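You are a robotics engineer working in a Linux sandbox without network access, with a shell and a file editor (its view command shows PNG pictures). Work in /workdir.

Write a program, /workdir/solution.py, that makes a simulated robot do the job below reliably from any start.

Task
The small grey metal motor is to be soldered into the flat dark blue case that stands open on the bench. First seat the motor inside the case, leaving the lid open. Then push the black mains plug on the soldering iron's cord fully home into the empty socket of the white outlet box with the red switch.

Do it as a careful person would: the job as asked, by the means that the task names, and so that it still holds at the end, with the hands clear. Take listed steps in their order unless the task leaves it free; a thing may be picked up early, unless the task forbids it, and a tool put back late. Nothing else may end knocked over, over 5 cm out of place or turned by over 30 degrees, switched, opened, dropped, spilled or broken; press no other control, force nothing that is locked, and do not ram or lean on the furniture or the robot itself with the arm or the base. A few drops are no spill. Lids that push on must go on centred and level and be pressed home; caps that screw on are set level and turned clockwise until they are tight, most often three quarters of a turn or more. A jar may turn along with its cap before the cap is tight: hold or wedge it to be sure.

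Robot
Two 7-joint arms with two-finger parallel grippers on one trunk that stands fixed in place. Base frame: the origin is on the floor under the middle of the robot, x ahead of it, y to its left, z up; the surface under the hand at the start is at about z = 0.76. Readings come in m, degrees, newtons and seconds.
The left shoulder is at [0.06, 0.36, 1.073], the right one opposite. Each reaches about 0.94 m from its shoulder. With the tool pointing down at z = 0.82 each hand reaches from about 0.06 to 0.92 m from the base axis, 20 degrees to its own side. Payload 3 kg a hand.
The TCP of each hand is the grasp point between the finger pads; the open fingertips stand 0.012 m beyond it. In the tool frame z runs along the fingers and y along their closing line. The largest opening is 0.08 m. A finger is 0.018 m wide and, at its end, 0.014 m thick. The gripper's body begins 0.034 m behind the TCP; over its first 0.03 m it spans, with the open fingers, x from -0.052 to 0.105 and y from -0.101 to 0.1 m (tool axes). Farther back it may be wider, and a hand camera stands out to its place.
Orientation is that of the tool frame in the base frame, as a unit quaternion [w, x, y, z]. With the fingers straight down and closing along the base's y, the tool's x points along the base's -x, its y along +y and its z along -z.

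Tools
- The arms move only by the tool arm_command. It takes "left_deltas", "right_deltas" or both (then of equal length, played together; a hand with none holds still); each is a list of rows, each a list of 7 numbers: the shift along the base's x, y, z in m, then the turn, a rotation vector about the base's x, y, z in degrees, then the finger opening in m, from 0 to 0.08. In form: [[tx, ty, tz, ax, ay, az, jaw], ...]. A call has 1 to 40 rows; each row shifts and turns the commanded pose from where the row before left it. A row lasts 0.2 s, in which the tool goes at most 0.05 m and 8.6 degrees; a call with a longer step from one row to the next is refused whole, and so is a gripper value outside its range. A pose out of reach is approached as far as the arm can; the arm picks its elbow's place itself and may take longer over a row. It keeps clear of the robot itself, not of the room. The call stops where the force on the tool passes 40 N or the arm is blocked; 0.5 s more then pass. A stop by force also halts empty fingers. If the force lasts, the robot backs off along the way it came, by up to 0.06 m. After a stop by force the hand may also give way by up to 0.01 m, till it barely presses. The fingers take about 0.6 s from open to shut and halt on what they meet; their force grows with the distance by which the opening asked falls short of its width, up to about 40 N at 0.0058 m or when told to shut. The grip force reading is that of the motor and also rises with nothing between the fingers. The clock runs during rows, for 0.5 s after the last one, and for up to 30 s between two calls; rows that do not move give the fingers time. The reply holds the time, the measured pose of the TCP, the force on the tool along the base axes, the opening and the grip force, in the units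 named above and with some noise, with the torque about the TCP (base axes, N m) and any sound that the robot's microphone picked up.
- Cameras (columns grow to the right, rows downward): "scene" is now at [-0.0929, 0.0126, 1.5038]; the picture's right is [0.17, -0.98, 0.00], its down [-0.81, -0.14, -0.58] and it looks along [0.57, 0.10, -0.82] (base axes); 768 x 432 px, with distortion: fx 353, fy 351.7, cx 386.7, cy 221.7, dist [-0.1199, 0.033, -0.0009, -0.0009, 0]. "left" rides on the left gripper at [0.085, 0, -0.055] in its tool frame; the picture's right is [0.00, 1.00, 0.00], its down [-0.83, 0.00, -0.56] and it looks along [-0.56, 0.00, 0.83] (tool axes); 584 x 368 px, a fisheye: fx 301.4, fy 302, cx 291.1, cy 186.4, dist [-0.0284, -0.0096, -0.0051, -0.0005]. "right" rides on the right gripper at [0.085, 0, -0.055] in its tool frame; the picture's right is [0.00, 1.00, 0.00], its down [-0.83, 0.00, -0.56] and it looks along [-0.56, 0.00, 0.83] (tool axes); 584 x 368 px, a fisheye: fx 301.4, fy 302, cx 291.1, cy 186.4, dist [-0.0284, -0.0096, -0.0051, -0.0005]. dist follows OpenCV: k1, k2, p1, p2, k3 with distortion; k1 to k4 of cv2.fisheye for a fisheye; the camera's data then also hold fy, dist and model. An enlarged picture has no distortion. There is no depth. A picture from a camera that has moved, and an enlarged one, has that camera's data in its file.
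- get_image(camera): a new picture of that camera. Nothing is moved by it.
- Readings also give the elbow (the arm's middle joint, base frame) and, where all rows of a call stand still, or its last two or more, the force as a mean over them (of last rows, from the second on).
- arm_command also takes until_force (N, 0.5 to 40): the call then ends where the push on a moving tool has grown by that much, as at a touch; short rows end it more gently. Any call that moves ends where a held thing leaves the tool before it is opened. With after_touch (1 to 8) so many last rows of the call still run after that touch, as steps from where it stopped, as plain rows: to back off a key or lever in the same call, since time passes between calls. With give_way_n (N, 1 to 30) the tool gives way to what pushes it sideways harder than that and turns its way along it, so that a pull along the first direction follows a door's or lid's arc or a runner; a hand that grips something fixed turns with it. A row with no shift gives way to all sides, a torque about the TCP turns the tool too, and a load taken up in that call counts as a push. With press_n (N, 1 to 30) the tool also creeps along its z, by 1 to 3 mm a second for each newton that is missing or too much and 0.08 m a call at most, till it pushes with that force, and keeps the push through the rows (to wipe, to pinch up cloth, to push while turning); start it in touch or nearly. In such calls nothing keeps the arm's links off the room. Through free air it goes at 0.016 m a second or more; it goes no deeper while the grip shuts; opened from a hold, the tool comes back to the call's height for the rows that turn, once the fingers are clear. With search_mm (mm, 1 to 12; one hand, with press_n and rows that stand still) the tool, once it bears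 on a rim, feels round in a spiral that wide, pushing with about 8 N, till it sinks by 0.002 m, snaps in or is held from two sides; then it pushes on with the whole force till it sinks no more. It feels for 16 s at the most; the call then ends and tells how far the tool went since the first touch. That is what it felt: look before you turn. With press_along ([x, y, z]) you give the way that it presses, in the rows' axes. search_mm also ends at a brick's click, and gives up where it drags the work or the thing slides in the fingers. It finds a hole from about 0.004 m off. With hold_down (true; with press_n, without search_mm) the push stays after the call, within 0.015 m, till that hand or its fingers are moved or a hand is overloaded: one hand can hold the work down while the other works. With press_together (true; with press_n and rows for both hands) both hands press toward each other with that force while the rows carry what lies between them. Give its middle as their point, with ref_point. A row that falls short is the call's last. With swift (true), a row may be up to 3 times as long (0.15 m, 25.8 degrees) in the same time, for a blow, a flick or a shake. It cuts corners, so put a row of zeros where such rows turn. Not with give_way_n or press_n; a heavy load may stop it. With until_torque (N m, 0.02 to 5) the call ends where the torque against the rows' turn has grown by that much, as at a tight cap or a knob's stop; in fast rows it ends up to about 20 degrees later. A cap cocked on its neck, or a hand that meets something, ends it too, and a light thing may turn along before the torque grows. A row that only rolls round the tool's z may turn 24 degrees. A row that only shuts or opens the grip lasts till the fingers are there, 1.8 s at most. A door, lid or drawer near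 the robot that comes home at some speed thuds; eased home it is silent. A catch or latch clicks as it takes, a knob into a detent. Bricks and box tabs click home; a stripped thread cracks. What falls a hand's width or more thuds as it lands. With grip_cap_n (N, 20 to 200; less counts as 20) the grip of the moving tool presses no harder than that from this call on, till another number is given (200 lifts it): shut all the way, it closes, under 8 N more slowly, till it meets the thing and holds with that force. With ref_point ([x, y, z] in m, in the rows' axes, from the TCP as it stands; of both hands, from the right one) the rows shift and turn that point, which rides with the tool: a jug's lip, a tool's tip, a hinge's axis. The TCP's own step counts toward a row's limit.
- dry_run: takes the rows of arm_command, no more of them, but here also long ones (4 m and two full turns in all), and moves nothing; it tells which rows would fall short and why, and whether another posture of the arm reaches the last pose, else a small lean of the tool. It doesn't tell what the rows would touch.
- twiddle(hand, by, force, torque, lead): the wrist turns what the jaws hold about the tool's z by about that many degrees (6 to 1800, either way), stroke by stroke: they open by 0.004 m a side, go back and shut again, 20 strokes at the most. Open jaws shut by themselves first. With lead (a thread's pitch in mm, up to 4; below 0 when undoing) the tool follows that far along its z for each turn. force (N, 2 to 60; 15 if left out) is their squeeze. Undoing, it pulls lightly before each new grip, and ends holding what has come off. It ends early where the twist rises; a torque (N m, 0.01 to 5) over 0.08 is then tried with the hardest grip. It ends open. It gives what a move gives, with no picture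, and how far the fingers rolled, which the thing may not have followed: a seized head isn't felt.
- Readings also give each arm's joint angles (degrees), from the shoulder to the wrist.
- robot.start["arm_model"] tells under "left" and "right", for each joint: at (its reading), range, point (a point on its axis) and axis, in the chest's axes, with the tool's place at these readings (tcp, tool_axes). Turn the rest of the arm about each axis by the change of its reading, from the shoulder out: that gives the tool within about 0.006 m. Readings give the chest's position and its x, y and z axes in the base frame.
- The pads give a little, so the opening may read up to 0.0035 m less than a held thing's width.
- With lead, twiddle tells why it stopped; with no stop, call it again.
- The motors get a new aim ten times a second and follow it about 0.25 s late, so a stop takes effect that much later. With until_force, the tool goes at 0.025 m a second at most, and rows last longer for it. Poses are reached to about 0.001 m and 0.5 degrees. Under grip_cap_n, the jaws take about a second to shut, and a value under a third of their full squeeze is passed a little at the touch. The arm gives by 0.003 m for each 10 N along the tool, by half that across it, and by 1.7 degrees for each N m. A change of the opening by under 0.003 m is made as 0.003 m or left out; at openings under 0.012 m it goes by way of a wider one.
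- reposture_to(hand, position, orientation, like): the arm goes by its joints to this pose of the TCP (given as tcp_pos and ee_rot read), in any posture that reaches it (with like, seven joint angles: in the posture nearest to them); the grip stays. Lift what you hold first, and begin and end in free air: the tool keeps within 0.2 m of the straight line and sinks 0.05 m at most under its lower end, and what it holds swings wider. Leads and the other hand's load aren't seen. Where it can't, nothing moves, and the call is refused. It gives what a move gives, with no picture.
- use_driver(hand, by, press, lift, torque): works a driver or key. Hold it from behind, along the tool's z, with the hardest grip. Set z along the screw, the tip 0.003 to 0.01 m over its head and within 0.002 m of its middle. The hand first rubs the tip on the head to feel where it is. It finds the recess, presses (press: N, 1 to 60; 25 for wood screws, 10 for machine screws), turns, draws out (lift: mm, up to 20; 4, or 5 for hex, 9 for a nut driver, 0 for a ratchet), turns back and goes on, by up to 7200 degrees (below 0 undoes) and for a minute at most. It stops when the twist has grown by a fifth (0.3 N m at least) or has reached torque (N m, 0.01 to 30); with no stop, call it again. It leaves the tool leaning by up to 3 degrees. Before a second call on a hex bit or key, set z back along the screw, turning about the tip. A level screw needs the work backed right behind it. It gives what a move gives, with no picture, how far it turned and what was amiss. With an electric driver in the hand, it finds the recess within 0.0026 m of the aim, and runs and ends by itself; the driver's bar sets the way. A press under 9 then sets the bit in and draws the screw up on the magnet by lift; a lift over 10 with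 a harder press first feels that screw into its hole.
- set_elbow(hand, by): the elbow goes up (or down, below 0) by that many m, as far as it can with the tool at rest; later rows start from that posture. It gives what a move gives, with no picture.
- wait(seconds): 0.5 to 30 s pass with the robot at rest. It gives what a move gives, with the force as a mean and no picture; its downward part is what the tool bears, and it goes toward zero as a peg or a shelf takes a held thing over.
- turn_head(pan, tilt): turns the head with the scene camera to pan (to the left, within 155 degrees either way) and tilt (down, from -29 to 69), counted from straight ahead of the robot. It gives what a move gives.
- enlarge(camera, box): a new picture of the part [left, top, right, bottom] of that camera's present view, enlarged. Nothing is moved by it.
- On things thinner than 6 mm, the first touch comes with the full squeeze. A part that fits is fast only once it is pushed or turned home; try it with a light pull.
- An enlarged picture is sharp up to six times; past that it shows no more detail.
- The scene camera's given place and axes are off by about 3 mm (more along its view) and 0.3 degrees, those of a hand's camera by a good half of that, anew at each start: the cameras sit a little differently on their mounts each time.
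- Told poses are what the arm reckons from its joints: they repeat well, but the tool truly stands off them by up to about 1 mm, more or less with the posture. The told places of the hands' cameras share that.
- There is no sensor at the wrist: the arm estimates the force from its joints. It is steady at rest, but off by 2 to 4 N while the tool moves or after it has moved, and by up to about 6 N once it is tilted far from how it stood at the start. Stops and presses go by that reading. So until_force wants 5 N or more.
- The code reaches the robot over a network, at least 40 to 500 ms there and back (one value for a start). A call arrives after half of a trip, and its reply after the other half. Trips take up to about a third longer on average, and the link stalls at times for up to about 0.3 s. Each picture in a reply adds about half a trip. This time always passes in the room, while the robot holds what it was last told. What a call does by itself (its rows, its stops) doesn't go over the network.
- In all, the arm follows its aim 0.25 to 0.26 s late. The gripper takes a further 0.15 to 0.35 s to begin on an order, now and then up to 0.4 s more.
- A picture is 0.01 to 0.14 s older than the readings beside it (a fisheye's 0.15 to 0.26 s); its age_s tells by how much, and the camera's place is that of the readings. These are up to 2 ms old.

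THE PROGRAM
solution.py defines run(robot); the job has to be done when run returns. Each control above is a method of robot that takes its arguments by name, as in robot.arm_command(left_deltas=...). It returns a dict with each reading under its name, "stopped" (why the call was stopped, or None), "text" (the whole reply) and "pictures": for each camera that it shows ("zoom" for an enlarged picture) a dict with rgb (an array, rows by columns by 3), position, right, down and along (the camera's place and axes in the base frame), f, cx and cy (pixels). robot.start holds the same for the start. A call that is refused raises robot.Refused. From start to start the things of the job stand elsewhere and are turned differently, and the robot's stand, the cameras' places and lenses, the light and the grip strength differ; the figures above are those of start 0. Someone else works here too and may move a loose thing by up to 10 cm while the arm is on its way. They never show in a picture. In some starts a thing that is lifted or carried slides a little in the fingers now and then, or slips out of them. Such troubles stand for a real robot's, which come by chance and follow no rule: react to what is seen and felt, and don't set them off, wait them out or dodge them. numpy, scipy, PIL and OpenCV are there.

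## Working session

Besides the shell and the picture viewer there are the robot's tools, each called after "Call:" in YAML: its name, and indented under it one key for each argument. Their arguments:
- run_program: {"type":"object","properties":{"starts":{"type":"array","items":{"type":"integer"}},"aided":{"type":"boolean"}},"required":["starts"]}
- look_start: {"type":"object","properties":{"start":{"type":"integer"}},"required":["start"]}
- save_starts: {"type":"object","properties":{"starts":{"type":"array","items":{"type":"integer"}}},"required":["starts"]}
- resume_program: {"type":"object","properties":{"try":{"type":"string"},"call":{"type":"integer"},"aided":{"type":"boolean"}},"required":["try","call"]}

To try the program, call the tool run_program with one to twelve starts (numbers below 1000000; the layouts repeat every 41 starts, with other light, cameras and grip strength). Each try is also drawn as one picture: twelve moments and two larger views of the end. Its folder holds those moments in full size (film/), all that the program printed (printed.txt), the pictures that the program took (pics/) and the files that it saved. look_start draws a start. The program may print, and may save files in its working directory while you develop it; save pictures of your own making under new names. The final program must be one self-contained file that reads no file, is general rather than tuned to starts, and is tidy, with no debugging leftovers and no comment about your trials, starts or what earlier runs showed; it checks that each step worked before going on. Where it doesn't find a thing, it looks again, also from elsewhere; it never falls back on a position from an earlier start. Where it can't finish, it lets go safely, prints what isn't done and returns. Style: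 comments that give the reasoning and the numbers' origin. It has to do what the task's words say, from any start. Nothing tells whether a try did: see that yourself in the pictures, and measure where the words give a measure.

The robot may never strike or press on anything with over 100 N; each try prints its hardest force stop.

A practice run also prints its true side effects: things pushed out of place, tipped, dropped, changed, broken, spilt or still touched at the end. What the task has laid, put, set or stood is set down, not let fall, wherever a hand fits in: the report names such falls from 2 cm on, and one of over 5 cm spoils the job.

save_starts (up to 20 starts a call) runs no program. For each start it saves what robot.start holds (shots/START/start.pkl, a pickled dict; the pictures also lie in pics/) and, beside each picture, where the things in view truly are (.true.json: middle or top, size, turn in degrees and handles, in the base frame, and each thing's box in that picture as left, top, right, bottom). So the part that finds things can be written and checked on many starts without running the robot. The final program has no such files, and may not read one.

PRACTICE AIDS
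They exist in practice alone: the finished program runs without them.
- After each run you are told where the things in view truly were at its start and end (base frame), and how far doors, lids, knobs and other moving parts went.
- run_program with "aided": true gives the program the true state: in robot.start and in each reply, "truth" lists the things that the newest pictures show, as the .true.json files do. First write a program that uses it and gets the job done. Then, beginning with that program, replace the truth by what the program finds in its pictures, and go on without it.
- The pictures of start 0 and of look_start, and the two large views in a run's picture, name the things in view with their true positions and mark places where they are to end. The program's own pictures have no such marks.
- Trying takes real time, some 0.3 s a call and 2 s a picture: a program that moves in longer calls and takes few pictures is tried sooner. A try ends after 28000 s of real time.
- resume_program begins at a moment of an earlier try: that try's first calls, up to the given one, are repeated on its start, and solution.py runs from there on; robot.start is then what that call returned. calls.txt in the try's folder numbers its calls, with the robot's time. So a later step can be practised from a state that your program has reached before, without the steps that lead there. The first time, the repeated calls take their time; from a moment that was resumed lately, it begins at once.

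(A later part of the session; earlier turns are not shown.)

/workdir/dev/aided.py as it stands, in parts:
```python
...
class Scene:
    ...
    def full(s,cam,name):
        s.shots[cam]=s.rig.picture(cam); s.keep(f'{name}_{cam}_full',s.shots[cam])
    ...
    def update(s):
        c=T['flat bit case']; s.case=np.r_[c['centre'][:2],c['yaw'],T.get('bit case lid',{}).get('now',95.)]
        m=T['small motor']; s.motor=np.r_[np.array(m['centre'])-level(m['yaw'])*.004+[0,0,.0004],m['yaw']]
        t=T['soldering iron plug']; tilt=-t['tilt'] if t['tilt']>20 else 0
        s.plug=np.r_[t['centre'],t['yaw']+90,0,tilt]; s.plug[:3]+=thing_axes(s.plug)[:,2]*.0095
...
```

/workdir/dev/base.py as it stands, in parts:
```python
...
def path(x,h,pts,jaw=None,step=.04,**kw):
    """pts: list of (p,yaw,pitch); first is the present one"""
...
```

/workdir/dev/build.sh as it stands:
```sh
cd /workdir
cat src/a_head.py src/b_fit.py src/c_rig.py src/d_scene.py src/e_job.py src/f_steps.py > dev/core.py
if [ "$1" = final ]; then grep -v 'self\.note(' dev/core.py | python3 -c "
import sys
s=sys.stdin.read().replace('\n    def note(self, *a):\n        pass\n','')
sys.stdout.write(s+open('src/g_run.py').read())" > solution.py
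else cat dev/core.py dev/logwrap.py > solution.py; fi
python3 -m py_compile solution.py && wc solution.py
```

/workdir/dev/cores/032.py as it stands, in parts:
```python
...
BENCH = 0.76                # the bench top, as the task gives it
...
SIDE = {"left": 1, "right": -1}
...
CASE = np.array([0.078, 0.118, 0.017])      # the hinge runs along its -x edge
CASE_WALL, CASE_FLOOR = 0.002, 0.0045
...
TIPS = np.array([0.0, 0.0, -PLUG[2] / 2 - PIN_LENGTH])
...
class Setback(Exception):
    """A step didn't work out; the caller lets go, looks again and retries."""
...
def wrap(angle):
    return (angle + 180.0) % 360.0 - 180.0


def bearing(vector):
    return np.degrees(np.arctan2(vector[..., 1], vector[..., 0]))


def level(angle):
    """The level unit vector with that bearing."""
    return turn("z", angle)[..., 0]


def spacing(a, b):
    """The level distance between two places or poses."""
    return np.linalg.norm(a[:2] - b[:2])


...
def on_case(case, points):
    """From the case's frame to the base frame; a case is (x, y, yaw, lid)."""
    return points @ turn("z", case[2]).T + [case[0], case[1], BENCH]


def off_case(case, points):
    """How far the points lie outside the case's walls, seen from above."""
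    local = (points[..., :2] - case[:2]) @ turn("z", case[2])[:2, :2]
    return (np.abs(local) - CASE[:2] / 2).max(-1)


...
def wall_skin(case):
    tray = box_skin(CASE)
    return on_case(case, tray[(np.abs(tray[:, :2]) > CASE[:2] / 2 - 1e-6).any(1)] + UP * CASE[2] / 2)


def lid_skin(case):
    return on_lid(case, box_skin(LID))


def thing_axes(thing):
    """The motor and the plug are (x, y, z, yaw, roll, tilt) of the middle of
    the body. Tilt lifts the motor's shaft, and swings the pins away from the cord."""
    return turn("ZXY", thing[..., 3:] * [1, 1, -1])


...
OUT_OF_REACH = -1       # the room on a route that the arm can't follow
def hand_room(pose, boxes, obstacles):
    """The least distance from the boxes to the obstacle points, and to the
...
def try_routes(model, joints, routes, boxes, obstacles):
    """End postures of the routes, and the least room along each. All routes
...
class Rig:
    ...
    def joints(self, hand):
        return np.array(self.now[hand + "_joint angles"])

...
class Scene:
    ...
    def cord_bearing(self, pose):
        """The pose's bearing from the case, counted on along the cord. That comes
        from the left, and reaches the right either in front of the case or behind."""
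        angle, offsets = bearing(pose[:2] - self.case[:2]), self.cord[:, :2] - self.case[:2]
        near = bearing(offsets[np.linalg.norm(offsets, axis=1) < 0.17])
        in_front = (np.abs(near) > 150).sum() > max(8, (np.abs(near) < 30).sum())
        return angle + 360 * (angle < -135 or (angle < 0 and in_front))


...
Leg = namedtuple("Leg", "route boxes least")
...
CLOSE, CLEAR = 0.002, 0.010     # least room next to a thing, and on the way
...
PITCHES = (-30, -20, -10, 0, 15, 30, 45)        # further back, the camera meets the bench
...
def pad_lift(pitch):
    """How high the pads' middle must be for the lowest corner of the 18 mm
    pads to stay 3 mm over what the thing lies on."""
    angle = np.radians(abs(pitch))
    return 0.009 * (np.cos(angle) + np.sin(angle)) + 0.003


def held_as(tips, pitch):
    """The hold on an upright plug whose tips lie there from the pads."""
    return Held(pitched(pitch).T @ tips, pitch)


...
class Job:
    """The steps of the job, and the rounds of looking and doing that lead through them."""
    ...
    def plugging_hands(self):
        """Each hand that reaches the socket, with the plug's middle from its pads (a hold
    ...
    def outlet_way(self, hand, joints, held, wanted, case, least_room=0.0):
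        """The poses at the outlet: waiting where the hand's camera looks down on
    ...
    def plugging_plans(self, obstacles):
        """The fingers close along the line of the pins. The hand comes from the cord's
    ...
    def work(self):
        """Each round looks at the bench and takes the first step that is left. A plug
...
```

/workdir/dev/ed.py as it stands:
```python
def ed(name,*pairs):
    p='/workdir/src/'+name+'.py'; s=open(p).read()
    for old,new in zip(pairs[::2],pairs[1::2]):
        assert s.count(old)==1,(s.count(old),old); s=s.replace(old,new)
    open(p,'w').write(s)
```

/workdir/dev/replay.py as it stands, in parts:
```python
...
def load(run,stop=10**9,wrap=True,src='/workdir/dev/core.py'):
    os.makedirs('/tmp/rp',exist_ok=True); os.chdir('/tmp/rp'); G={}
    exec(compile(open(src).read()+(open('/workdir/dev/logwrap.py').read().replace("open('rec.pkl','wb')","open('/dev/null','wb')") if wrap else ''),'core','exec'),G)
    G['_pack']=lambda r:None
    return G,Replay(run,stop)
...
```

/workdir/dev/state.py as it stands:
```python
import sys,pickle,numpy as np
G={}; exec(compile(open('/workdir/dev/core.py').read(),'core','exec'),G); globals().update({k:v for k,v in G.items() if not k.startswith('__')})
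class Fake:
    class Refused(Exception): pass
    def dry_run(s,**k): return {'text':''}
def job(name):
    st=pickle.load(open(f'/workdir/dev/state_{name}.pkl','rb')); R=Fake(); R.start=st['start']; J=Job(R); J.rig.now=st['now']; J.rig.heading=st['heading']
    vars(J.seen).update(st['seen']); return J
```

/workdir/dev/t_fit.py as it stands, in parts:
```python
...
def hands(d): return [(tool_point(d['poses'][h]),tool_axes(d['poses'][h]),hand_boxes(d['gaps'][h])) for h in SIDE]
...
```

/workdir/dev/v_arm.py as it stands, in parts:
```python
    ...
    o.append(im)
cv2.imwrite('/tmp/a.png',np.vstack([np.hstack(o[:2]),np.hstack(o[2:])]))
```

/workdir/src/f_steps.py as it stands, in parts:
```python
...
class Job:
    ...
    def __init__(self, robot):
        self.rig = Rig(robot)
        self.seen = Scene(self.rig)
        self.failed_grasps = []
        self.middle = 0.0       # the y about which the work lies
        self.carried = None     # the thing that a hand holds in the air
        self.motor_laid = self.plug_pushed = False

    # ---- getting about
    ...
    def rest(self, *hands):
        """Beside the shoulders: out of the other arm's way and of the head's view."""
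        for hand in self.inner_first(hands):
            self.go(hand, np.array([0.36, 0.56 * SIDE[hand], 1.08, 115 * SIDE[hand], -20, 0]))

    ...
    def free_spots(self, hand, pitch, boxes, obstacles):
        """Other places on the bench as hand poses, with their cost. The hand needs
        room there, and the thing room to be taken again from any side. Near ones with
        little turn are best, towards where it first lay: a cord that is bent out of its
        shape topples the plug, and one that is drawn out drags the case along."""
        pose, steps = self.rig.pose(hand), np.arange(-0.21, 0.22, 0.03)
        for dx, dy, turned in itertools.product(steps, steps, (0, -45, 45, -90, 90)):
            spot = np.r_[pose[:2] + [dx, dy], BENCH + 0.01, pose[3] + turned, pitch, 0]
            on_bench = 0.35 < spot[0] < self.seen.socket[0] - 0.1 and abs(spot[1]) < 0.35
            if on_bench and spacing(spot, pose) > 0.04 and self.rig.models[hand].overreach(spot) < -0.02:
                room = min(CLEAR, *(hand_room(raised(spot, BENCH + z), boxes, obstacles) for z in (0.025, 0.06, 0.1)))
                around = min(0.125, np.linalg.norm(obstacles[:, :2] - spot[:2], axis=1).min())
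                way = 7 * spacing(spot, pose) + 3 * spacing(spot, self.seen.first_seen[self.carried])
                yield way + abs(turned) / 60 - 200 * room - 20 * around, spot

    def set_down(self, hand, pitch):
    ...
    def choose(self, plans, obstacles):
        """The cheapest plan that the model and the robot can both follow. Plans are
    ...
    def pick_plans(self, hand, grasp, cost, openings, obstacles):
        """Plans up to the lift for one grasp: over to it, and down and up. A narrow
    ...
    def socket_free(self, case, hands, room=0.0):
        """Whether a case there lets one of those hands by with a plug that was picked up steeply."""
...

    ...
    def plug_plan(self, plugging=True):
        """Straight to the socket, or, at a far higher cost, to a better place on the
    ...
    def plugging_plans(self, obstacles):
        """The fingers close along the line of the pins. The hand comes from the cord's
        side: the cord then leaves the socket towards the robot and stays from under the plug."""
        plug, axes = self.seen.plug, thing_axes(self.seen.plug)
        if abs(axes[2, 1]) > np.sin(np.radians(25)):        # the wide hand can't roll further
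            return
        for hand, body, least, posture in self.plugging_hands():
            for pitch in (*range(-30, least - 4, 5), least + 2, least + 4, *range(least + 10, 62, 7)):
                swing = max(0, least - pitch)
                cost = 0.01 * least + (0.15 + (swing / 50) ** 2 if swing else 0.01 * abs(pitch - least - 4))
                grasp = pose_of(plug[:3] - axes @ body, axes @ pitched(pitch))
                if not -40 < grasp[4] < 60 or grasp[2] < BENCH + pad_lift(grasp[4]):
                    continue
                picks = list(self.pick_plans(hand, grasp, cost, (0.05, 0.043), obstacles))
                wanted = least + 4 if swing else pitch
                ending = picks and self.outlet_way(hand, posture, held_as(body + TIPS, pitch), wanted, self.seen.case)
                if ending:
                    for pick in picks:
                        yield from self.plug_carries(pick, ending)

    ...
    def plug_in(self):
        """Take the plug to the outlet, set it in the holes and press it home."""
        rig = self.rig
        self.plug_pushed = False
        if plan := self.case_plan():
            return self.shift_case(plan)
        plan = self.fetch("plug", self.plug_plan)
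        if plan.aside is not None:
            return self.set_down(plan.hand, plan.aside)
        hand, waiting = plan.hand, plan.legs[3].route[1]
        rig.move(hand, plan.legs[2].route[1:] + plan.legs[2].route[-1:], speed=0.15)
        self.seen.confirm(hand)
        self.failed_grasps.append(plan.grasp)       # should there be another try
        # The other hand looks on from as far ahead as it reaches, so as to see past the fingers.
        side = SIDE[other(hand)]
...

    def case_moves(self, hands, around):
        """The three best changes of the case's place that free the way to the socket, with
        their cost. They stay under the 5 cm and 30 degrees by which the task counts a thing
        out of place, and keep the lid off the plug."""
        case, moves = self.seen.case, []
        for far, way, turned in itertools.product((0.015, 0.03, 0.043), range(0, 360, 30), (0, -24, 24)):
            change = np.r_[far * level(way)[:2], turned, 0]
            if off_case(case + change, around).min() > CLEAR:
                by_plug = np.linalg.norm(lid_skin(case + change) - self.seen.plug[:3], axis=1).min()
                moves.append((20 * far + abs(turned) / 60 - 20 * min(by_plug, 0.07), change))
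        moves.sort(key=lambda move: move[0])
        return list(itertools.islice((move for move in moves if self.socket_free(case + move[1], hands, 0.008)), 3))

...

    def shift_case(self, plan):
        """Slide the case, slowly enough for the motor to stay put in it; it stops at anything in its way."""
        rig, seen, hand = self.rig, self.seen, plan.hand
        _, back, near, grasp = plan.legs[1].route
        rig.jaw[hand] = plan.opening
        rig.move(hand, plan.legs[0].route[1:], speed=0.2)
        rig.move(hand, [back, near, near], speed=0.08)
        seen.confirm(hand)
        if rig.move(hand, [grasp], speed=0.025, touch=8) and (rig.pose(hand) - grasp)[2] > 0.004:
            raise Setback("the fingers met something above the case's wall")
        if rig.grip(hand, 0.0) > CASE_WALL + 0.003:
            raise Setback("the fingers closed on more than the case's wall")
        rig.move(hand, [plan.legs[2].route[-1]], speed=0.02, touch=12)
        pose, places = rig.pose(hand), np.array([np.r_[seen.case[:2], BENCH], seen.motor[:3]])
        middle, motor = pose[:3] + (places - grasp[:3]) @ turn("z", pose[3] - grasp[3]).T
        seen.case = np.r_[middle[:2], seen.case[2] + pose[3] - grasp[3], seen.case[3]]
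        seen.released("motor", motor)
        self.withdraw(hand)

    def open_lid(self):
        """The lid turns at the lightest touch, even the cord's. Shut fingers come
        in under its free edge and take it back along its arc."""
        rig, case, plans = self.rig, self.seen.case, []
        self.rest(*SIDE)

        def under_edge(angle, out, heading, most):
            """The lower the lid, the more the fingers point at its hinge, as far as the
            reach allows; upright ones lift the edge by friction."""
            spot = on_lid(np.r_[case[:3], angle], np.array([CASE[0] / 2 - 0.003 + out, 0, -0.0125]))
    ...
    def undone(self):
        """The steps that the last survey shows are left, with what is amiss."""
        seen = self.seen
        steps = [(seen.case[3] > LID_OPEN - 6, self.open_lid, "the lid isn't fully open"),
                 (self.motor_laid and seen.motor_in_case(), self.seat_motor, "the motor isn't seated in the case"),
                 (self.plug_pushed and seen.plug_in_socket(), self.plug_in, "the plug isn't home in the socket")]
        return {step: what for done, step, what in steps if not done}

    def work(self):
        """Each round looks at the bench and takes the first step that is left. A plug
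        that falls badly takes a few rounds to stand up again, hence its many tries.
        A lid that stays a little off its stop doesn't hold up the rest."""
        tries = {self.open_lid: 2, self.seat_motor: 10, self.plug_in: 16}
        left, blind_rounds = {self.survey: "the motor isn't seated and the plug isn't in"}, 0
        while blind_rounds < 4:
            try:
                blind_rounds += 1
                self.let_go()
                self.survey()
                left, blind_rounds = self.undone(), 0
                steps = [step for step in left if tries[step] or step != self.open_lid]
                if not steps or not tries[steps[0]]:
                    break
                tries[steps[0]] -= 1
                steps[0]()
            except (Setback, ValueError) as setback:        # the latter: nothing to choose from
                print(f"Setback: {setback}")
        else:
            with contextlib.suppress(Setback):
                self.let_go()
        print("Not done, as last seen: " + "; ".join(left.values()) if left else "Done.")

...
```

```bash
cd /workdir; nproc; ls dev/cores; mkdir -p dev/states; cat > dev/mkstate.py <<'E'
import sys; sys.path.insert(0,'/workdir/dev')
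from replay import *
run=sys.argv[1]
G,R=load(run,wrap=False,src=f'/workdir/dev/cores/{run[:3]}.py'); globals().update({k:v for k,v in G.items() if not k.startswith('__')})
Job.note=lambda *a:None
class Stop(BaseException): pass
import pickle
def dump(J,tag):
    st=dict(start={k:v for k,v in R.start.items() if k!='pictures'},now={k:v for k,v in J.rig.now.items() if k!='pictures'},heading=dict(J.rig.heading),
      seen={k:getattr(J.seen,k) for k in ('socket','case','plug','motor','cord','clutter')},call=R.i,run=run)
    pickle.dump(st,open(f'/workdir/dev/states/{tag}_{run}.pkl','wb'))
om=Job.motor_plan; first=[1]
def mp(s,*a,**k):
    if first: first.pop(); dump(s,'m')
    return om(s,*a,**k)
Job.motor_plan=mp
def pp(s,*a,**k): dump(s,'p'); raise Stop
Job.plug_plan=pp
J=Job(R)
try: J.work()
except Stop: print(run,'ok',R.i)
except End as e: print(run,e)
E
python3 - <<'E' > /tmp/runlist
import os
best={}
for r in sorted(os.listdir('/workdir/runs')):
    if os.path.exists(f'/workdir/runs/{r}/rec.pkl') and os.path.exists(f'/workdir/dev/cores/{r[:3]}.py'): best[int(r.split('start')[1])%41]=r
print('\n'.join(best[k] for k in sorted(best)))
E
wc -l /tmp/runlist; tr '\n' ' ' < /tmp/runlist; ls runs/030_start30
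```

```text
2
018.py
019.py
020.py
021.py
022.py
023.py
024.py
025.py
026.py
027.py
028.py
029.py
030.py
031.py
032.py
32 /tmp/runlist
026_start41 026_start42 026_start43 023_start44 026_start45 026_start46 026_start47 026_start48 023_start49 020_start9 027_start51 028_start52 027_start53 027_start54 024_start55 025_start56 027_start57 032_start17 027_start59 027_start60 028_start61 028_start21 028_start63 024_start64 024_start65 022_start25 022_start26 024_start27 028_start69 022_start29 032_start75 032_start38 calls.txt
film
film.png
pics
printed.txt
solution.py
```

```bash
cd /workdir; (cat /tmp/runlist; echo 032_start116; echo 032_start34) | OMP_NUM_THREADS=1 OPENBLAS_NUM_THREADS=1 xargs -P2 -n1 python3 dev/mkstate.py 2>&1 | tail -40
```

```text
027_start54 ok 93
Setback: stopped in row 9 (right hand): the held thing left the tool; the commanded pose is now the measured one
Setback: stopped in row 3 (left hand): the held thing left the tool; the commanded pose is now the measured one
Setback: stopped in row 12 (left hand): the held thing left the tool; the commanded pose is now the measured one
028_start52 ok 167
025_start56 ok 65
Setback: the motor isn't where it was
Setback: stopped in row 11 (right hand): the held thing left the tool; the commanded pose is now the measured one
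Setback: stopped in row 4 (right hand): the held thing left the tool; the commanded pose is now the measured one
024_start55 ok 158
Setback: stopped in row 13 (right hand): the held thing left the tool; the commanded pose is now the measured one
027_start57 ok 98
Setback: stopped in row 2 (right hand): the held thing left the tool; the commanded pose is now the measured one
027_start59 ok 99
Setback: the motor isn't where it was
Setback: stopped in row 10 (right hand): the held thing left the tool; the commanded pose is now the measured one
Setback: stopped in row 8 (right hand): the held thing left the tool; the commanded pose is now the measured one
032_start17 ok 164
027_start60 ok 63
028_start61 ok 70
Setback: stopped in row 4 (left hand): the held thing left the tool; the commanded pose is now the measured one
Setback: found no way to take the motor
028_start21 ok 80
028_start63 ok 63
Setback: the motor isn't where it was
024_start64 ok 95
024_start65 ok 65
022_start26 ok 65
Setback: the motor isn't where it was
022_start25 ok 99
024_start27 ok 65
022_start29 ok 68
Setback: stopped in row 3 (left hand): the held thing left the tool; the commanded pose is now the measured one
028_start69 ok 95
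Setback: the motor isn't where it was
032_start38 ok 93
Setback: stopped in row 4 (left hand): the held thing left the tool; the commanded pose is now the measured one
032_start75 ok 98
032_start116 ok 63
032_start34 ok 63
```

```bash
cd /workdir; ls dev/states | wc -l; sed -i 's#/workdir/dev/state_{name}.pkl#/workdir/dev/states/{name}.pkl#' dev/state.py; cat > dev/t_cord.py <<'E'
import sys,os; sys.path.insert(0,'/workdir/dev')
from state import *
names=sorted((n[:-4] for n in os.listdir('/workdir/dev/states') if n.startswith('p_')),key=lambda n:int(n.split('start')[1])%41)
tiles=[]
for n in names:
    J=job(n); s=J.seen; im=np.full((200,220,3),255,np.uint8)
    px=lambda p:(int(110-(p[1]-s.case[1])*330),int(100-(p[0]-s.case[0])*330))
    for p in s.clutter: cv2.circle(im,px(p),1,(200,200,200),-1)
    for p in s.cord: cv2.circle(im,px(p),1,(0,0,0),-1)
    for p in wall_skin(s.case): cv2.circle(im,px(p),0,(255,100,0),-1)
    for p in lid_skin(s.case): cv2.circle(im,px(p),1,(255,0,0),-1)
    cv2.circle(im,px(s.plug),5,(0,0,255),-1); cv2.line(im,px(s.plug),px(s.plug[:3]-0.05*thing_axes(s.plug)[:,0]),(0,0,255),2)
    cv2.circle(im,px(s.socket),6,(0,160,0),2)
    cv2.putText(im,f"{int(n.split('start')[1])%41}: {s.cord_bearing(s.plug):.0f}",(2,192),0,0.5,(0,100,0),1); im[0]=im[:,0]=0
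    tiles.append(im)
while len(tiles)%7: tiles.append(tiles[0]*0)
cv2.imwrite('/tmp/a.png',np.vstack([np.hstack(tiles[i:i+7]) for i in range(0,len(tiles),7)]))
E
python3 dev/t_cord.py
```

```text
64
```

View /tmp/a.png

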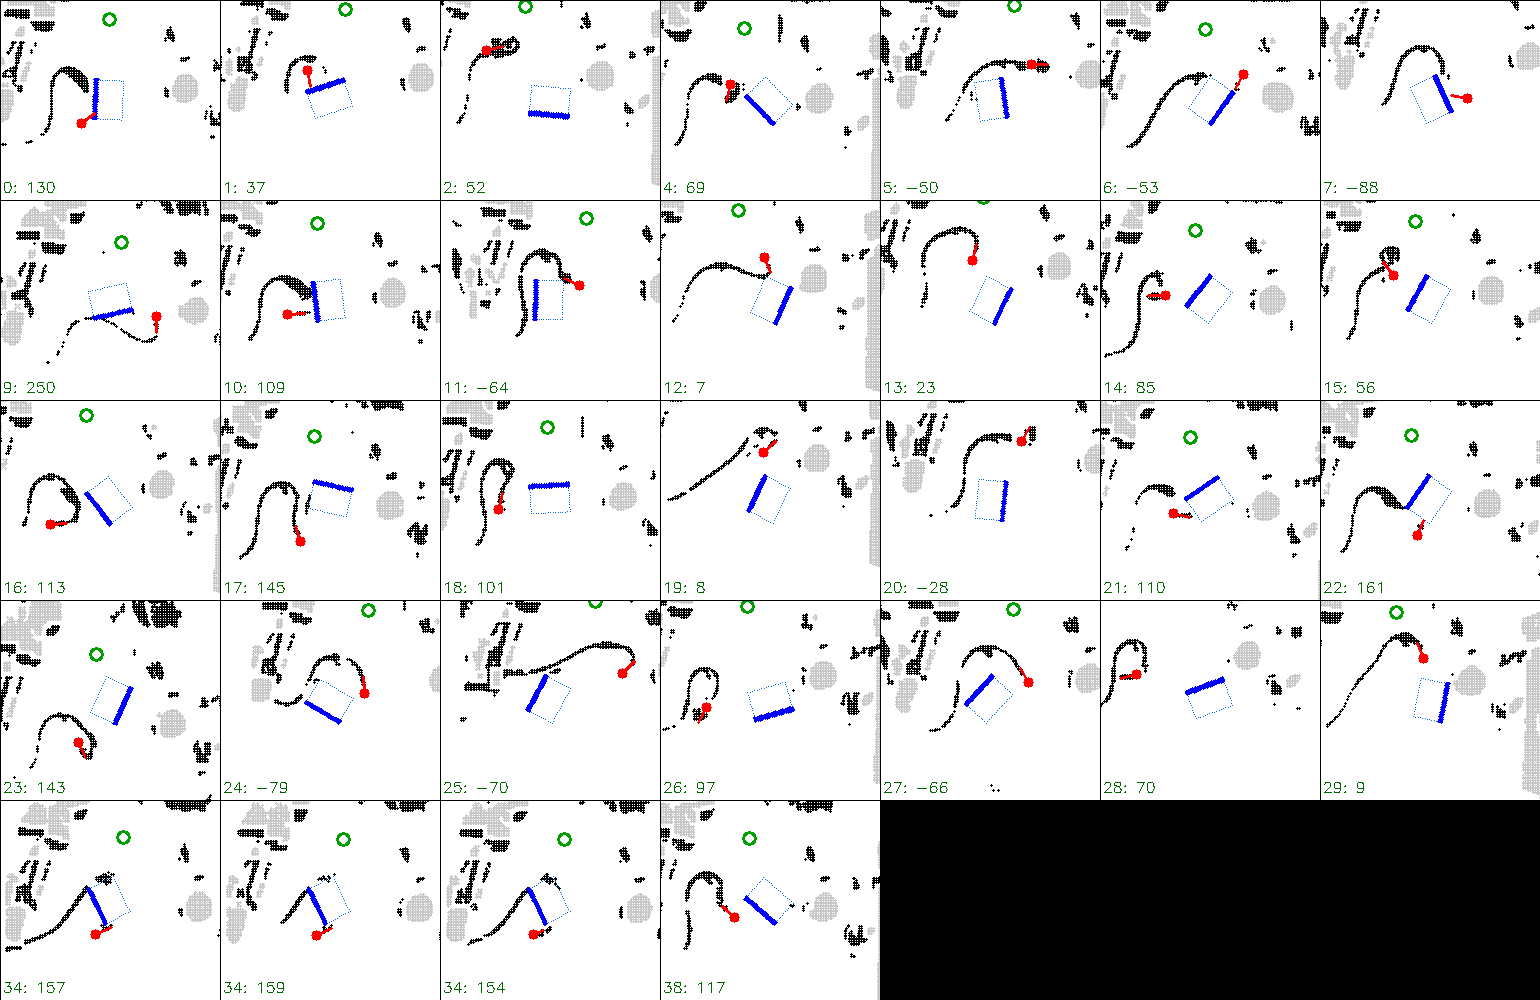

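```bash
cd /workdir; cat > /tmp/c.py <<'E'
import sys,os; sys.path.insert(0,'/workdir/dev')
from state import *
names=sorted((n[:-4] for n in os.listdir('/workdir/dev/states') if n.startswith('p_')),key=lambda n:int(n.split('start')[1])%41)
for n in names:
    s=job(n).seen; off=s.cord[:,:2]-s.case[:2]; d=np.linalg.norm(off,axis=1)
    out=[]
    for r in (0.17,0.12):
        near=bearing(off[d<r]); out.append(((np.abs(near)>150).sum(),(np.abs(near)<30).sum()))
    a=bearing(s.plug[:2]-s.case[:2])
    if abs(a)>100 or a<0: print(int(n.split('start')[1])%41,round(a),[tuple(map(int,o)) for o in out],end=' | ')
print()
import state
for n in ('p_032_start34','p_032_start116','p_032_start75'):
    J=job(n); s=J.seen; hands=list(J.plugging_hands()); print(n,s.socket.round(4),s.case.round(3),[(h[0],h[2]) for h in hands])
    hand,body,least,posture=hands[0]
    tr=G['try_routes']; last=[]
    def spy(*a):
        r=tr(*a); last[:]=[r[1].max()]; return r
    G['try_routes']=spy; G['BRUSHING']=-0.05
    def room(case,w,p=10):
        J.outlet_way(hand,posture,held_as(body+TIPS,p),w,case); return round(last[0]*1e3)
    print(' pitch',[(w,room(s.case,w),room(s.case,w,w)) for w in range(least,least+8)])
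    if n.endswith('t34'):
        for t in (0,-12,12):
            print(' turn',t,[(way,room(s.case+np.r_[0.03*level(way)[:2],t,0],least+4)) for way in range(0,360,30)])
    G['try_routes']=tr
E
python3 /tmp/c.py
```

```text
0 130 [(0, 0), (0, 0)] | 5 -50 [(0, 88), (0, 60)] | 6 -53 [(0, 30), (0, 30)] | 7 -88 [(0, 93), (0, 16)] | 9 -110 [(18, 1), (16, 0)] | 10 109 [(0, 0), (0, 0)] | 11 -64 [(0, 143), (0, 34)] | 16 113 [(0, 0), (0, 0)] | 17 145 [(0, 0), (0, 0)] | 18 101 [(0, 0), (0, 0)] | 20 -28 [(0, 16), (0, 0)] | 21 110 [(0, 0), (0, 0)] | 22 161 [(9, 0), (9, 0)] | 23 143 [(42, 3), (2, 0)] | 24 -79 [(0, 73), (0, 17)] | 25 -70 [(0, 87), (0, 66)] | 27 -66 [(0, 93), (0, 0)] | 34 157 [(23, 31), (23, 31)] | 34 159 [(15, 10), (15, 10)] | 34 154 [(31, 32), (31, 32)] | 38 117 [(0, 0), (0, 0)] | 
p_032_start34 [ 0.9378  0.0917  0.801  -0.1187] [7.53000e-01 1.34000e-01 2.96016e+02 9.46490e+01] [('left', 47)]
 pitch [(47, -2, -2), (48, -7, -7), (49, -12, -12), (50, -17, -17), (51, -22, -22), (52, -26, -26), (53, -31, -31), (54, -36, -36)]
 turn 0 [(0, -19), (30, -13), (60, -5), (90, 3), (120, 5), (150, -3), (180, -13), (210, -25), (240, -37), (270, -43), (300, -42), (330, -29)]
 turn -12 [(0, -13), (30, -3), (60, 5), (90, 12), (120, 11), (150, 5), (180, -6), (210, -17), (240, -27), (270, -36), (300, -30), (330, -19)]
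 turn 12 [(0, -27), (30, -19), (60, -13), (90, -8), (120, -7), (150, -14), (180, -21), (210, -31), (240, -43), (270, -43), (300, -41), (330, -36)]
p_032_start116 [ 0.9324  0.0902  0.801  -0.1744] [7.49000e-01 1.33000e-01 2.95779e+02 9.42010e+01] [('left', 41)]
 pitch [(41, 21, 21), (42, 16, 16), (43, 11, 11), (44, 5, 6), (45, 0, 0), (46, -5, -5), (47, -10, -10), (48, -16, -15)]
p_032_start75 [ 0.9359  0.0891  0.801  -0.1342] [7.48000e-01 1.30000e-01 2.96012e+02 9.47110e+01] [('left', 45)]
 pitch [(45, 4, 4), (46, -1, -1), (47, -6, -6), (48, -12, -12), (49, -17, -17), (50, -22, -22), (51, -27, -27), (52, -31, -31)]
```

```bash
cd /workdir; cat dev/ed.py; cp -r src dev/src_bak2; python3 - <<'E'
import sys; sys.path.insert(0,'/workdir/dev')
from ed import ed
ed('d_scene','''        """The pose's bearing from the case, counted on along the cord. That comes
        from the left, and reaches the right either in front of the case or behind."""
        angle, offsets = bearing(pose[:2] - self.case[:2]), self.cord[:, :2] - self.case[:2]
        near = bearing(offsets[np.linalg.norm(offsets, axis=1) < 0.17])
        in_front = (np.abs(near) > 150).sum() > max(8, (np.abs(near) < 30).sum())
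        return angle + 360 * (angle < -135 or (angle < 0 and in_front))
''','''        """The pose's bearing from the case, counted on along the cord. That comes from the
        left, and passes the case in front or behind; from behind it may come right round."""
        angle, offsets = bearing(pose[:2] - self.case[:2]), self.cord[:, :2] - self.case[:2]
        far, off_ahead = np.linalg.norm(offsets, axis=1), np.abs(bearing(offsets))
        if abs(angle) > 135:
            return angle % 360 - 360 * (((far < 0.12) & (off_ahead < 45)).sum() > 6)
        near = off_ahead[far < 0.17]
        return angle + 360 * (angle < 0 and (near > 150).sum() > max(8, (near < 30).sum()))
''')
ed('f_steps','''        shape topples the plug, and one that is drawn out drags the case along."""
        pose, steps = self.rig.pose(hand), np.arange(-0.21, 0.22, 0.03)
''','''        shape topples the plug, and one that is drawn out drags the case along. A cord that is
        wound round the case is unwound as far as the case's right side."""
        pose, case, steps = self.rig.pose(hand), self.seen.case, np.arange(-0.21, 0.22, 0.03)
        start = self.seen.cord_bearing(pose)
''','''                yield way + abs(turned) / 60 - 200 * room - 20 * around, spot
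''','''                wound = max(0.0, -100 - start - wrap(bearing(spot[:2] - case[:2]) - start)) * (self.carried == "plug")
                yield way + abs(turned) / 60 + wound / 30 - 200 * room - 20 * around, spot
''','''                if not -40 < grasp[4] < 60 or grasp[2] < BENCH + pad_lift(grasp[4]):
''','''                # Past a swing of 55 degrees, the plate's edge would push along the pins.
                if swing > 55 or not -40 < grasp[4] < 60 or grasp[2] < BENCH + pad_lift(grasp[4]):
''','''        self.carried = None     # the thing that a hand holds in the air
''','''        self.carried = None     # the thing that a hand holds in the air
        self.case_home = None   # where the case stood before the plug's turn came
''','''        if plan := self.case_plan():
            return self.shift_case(plan)
''','''        if self.case_home is None:
            self.case_home = self.seen.case
        if self.case_in_the_way() and (plan := self.case_plan(list(self.plugging_hands()))):
            return self.shift_case(plan)
''')
s=open('/workdir/src/f_steps.py').read()
a=s.index('    def case_moves('); b=s.index('    def shift_case(')
s=s[:a]+'''    def case_in_the_way(self):
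        """Whether the lid bars every way of the plug to the socket. A plug that lies
        right beside the case is moved first, or it would be hemmed in."""
        seen = self.seen
        if self.socket_free(seen.case, self.plugging_hands()) or spacing(seen.plug, seen.case) < 0.13:
            return False
        self.rest(*SIDE)
        return (plan := self.plug_plan()) is None or plan.aside is not None

    def case_offset(self, case):
        """How far a case there is from its home, as a share of the 5 cm or
        30 degrees from which the task counts a thing out of place."""
        home = case if self.case_home is None else self.case_home
        return max(spacing(case, home) / 0.05, abs(wrap(case[2] - home[2])) / 30)

    def case_places(self, hands, around):
        """The three free places nearest to the case's home that let those hands by, if any are named."""
        case, home, places = self.seen.case, self.case_home, []
        shifts = [(0, 0), *itertools.product((0.015, 0.03, 0.04), range(0, 360, 30))]
        for (far, way), turned in itertools.product(shifts, (0, -12, 12, -22, 22)):
            place = np.r_[home[:2] + far * level(way)[:2], case[2] + wrap(home[2] + turned - case[2]), case[3]]
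            if off_case(place, around).min() > CLEAR:
                places.append(place)
        places.sort(key=self.case_offset)
        return list(itertools.islice((at for at in places if not hands or self.socket_free(at, hands, 0.008)), 3))

    def case_plan(self, hands):
        """To take the case by a side wall, with the hand's long side along the lid, and slide it."""
        case, obstacles, plans = self.seen.case, self.seen.obstacles("motor", "plug", "clutter"), []
        around = obstacles[off_case(case, obstacles) > 0.012]       # the lid leans out by 7 mm
        places = self.case_places(hands, around)
        for hand, side, heading, pitch in itertools.product(SIDE, (1, -1), (0, 180), PITCHES):
            spot = np.array([0.015, side * (CASE[1] - CASE_WALL) / 2, CASE_FLOOR + pad_lift(pitch)])
            grasp = np.r_[on_case(case, spot), case[2] + heading, pitch, 0]
            picks = self.pick_plans(hand, grasp, 0.004 * abs(pitch), (0.022,), obstacles)
            for pick, place in itertools.product(picks, places):
                there, down = pick.legs
                slid = np.r_[on_case(place, spot), pick.grasp[3] + place[2] - case[2], pitch, 0]
                if hand_room(slid, down.boxes, around) > CLOSE:
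                    legs = [there, down._replace(route=down.route[:4]),
                            Leg([pick.grasp, slid], down.boxes, OUT_OF_REACH)]
                    plans.append(pick._replace(cost=pick.cost + self.case_offset(place), legs=legs))
        return self.choose(plans, obstacles)

'''+s[b:]
open('/workdir/src/f_steps.py','w').write(s)
ed('f_steps','''    def open_lid(self):
''','''    def put_case_back(self):
        """The case is light enough for the cord to drag it along."""
        self.rest(*SIDE)
        plan = self.case_plan([])
        if plan is None:
            raise Setback("found no way to put the case back")
        self.shift_case(plan)

    def open_lid(self):
''','''"the plug isn't home in the socket")]
''','''"the plug isn't home in the socket"),
                 (self.case_offset(seen.case) < 0.88, self.put_case_back, "the case is out of its place")]
''','''self.plug_in: 16}''','''self.plug_in: 16, self.put_case_back: 3}''')
E
awk 'length>120' src/*.py; bash dev/build.sh; python3 dev/t_cord.py; cat > /tmp/c.py <<'E'
import sys,os,time; sys.path.insert(0,'/workdir/dev')
from state import *
names=sorted((n[:-4] for n in os.listdir('/workdir/dev/states') if n.startswith('p_')),key=lambda n:int(n.split('start')[1])%41)
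for n in names:
    J=job(n); s=J.seen; t=time.process_time(); p=J.plug_plan()
    print(int(n.split('start')[1])%41,round(s.cord_bearing(s.plug)),p and (p.hand[0],round(p.cost,2),p.grasp[3:5].round().tolist(),p.aside),[h[2] for h in J.plugging_hands()],f'{time.process_time()-t:.1f}s')
E
python3 /tmp/c.py
```

```text
def ed(name,*pairs):
    p='/workdir/src/'+name+'.py'; s=open(p).read()
    for old,new in zip(pairs[::2],pairs[1::2]):
        assert s.count(old)==1,(s.count(old),old); s=s.replace(old,new)
    open(p,'w').write(s)
 1868 12049 99671 solution.py
0 130 ('l', np.float64(2.91), [130.0, -26.0], None) [28, 52] 0.6s
1 37 ('l', np.float64(1.56), [10.0, -21.0], None) [27, 48] 0.9s
2 52 ('l', np.float64(0.5), [104.0, 32.0], None) [28, 51] 1.3s
4 69 ('l', np.float64(2.1), [-16.0, -21.0], None) [27, 53] 0.6s
5 -50 ('r', np.float64(0.9), [-269.0, 54.0], None) [28, 51] 2.2s
6 -53 ('r', np.float64(1.66), [-31.0, -15.0], None) [37, 35] 1.0s
7 -88 ('l', np.float64(1.85), [-99.0, -21.0], None) [30] 1.3s
9 250 ('l', np.float64(0.41), [1.0, 33.0], None) [29, 50] 2.0s
10 109 ('l', np.float64(0.89), [94.0, 5.0], None) [28, 52] 1.5s
11 -64 ('l', np.float64(0.65), [245.0, 32.0], None) [28, 54] 1.7s
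12 7 ('l', np.float64(0.52), [22.0, 29.0], None) [27, 48] 1.6s
13 23 ('l', np.float64(0.74), [166.0, 21.0], None) [28] 1.5s
14 85 ('r', np.float64(0.4), [-91.0, 21.0], None) [13] 0.9s
15 56 ('l', np.float64(3.12), [36.0, 0.0], 10) [24] 0.3s
16 113 ('l', np.float64(0.42), [95.0, 25.0], None) [20] 1.5s
17 145 ('r', np.float64(0.65), [-162.0, 40.0], None) [37] 1.2s
18 101 ('l', np.float64(0.73), [168.0, 19.0], None) [27, 53] 1.6s
19 8 ('r', np.float64(0.74), [-226.0, 36.0], None) [39, 35] 1.8s
20 -28 ('l', np.float64(0.8), [149.0, 10.0], None) [27, 48] 1.4s
21 110 ('l', np.float64(2.92), [74.0, -21.0], None) [28, 54] 0.6s
22 161 ('r', np.float64(1.06), [-202.0, 10.0], None) [24] 1.2s
23 143 ('l', np.float64(0.93), [24.0, 52.0], None) [49] 1.7s
24 -79 ('l', np.float64(0.93), [184.0, 31.0], None) [42] 1.5s
25 -70 ('l', np.float64(0.9), [136.0, 17.0], None) [28, 55] 1.6s
26 97 ('l', np.float64(0.43), [-29.0, 31.0], None) [28, 53] 1.9s
27 -66 ('l', np.float64(0.87), [211.0, 10.0], None) [27, 49] 1.9s
28 70 ('r', np.float64(0.43), [-74.0, 25.0], None) [24] 1.2s
29 9 ('l', np.float64(1.11), [203.0, -1.0], None) [25, 46] 1.2s
34 -203 ('l', np.float64(3.27), [-67.0, 15.0], 15) [45] 0.6s
34 -201 ('l', np.float64(3.27), [-64.0, 15.0], 15) [47] 0.6s
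34 -206 ('l', np.float64(3.57), [-69.0, 45.0], -5) [41] 1.5s
38 117 ('l', np.float64(1.56), [226.0, 49.0], None) [19] 0.6s
```

```bash
cd /workdir; cat > /tmp/c.py <<'E'
import sys,os,time; sys.path.insert(0,'/workdir/dev')
from state import *
J=job('p_032_start116'); s=J.seen; print(s.plug.round(3))
obs=s.obstacles('motor','clutter'); plans=list(J.plugging_plans(obs)); print(len(plans))
for p in sorted(plans,key=lambda p:p.cost)[:4]:
    j=J.rig.joints(p.hand); out=[]
    for leg in p.legs:
        j,r=try_routes(J.rig.models[p.hand],j,[leg.route],[leg.boxes],obs); out.append(round(r[0]*1e3,1))
    print(round(p.cost,2),p.grasp[3:].round(),out)
np.set_printoptions(suppress=True,linewidth=150)
print(np.array(p.legs[2].route).round(3))
E
python3 /tmp/c.py
```

```text
[  0.645   0.184   0.781 111.48   -0.831 -50.015]
16
0.97 [111. -30.  -1.] [np.float64(30.0), np.float64(16.9), np.float64(28.9), np.float64(-2.1)]
1.07 [111. -30.  -1.] [np.float64(30.0), np.float64(16.9), np.float64(28.9), np.float64(-2.1)]
1.15 [111. -30.  -1.] [np.float64(30.0), np.float64(16.9), np.float64(30.0), np.float64(-4.9)]
1.18 [111. -25.  -1.] [np.float64(30.0), np.float64(10.7), np.float64(28.9), np.float64(-2.4)]
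[[  0.626   0.208   0.876 111.48  -25.015  -0.831]
 [  0.626   0.208   0.89  111.48  -25.015  -0.831]
 [  0.626   0.208   0.89  111.48    0.      0.   ]
 [  0.608   0.116   0.89   77.984   0.      0.   ]
 [  0.651   0.034   0.89   33.322   0.      0.   ]
 [  0.735  -0.002   0.89   -0.174  18.      0.   ]
 [  0.82    0.02    0.89   -0.174  36.      0.   ]
 [  0.872   0.09    0.89   -0.174  45.      0.   ]]
```

```bash
cd /workdir; cp dev/core.py dev/cores/034.py
```

```text
(no output)
```

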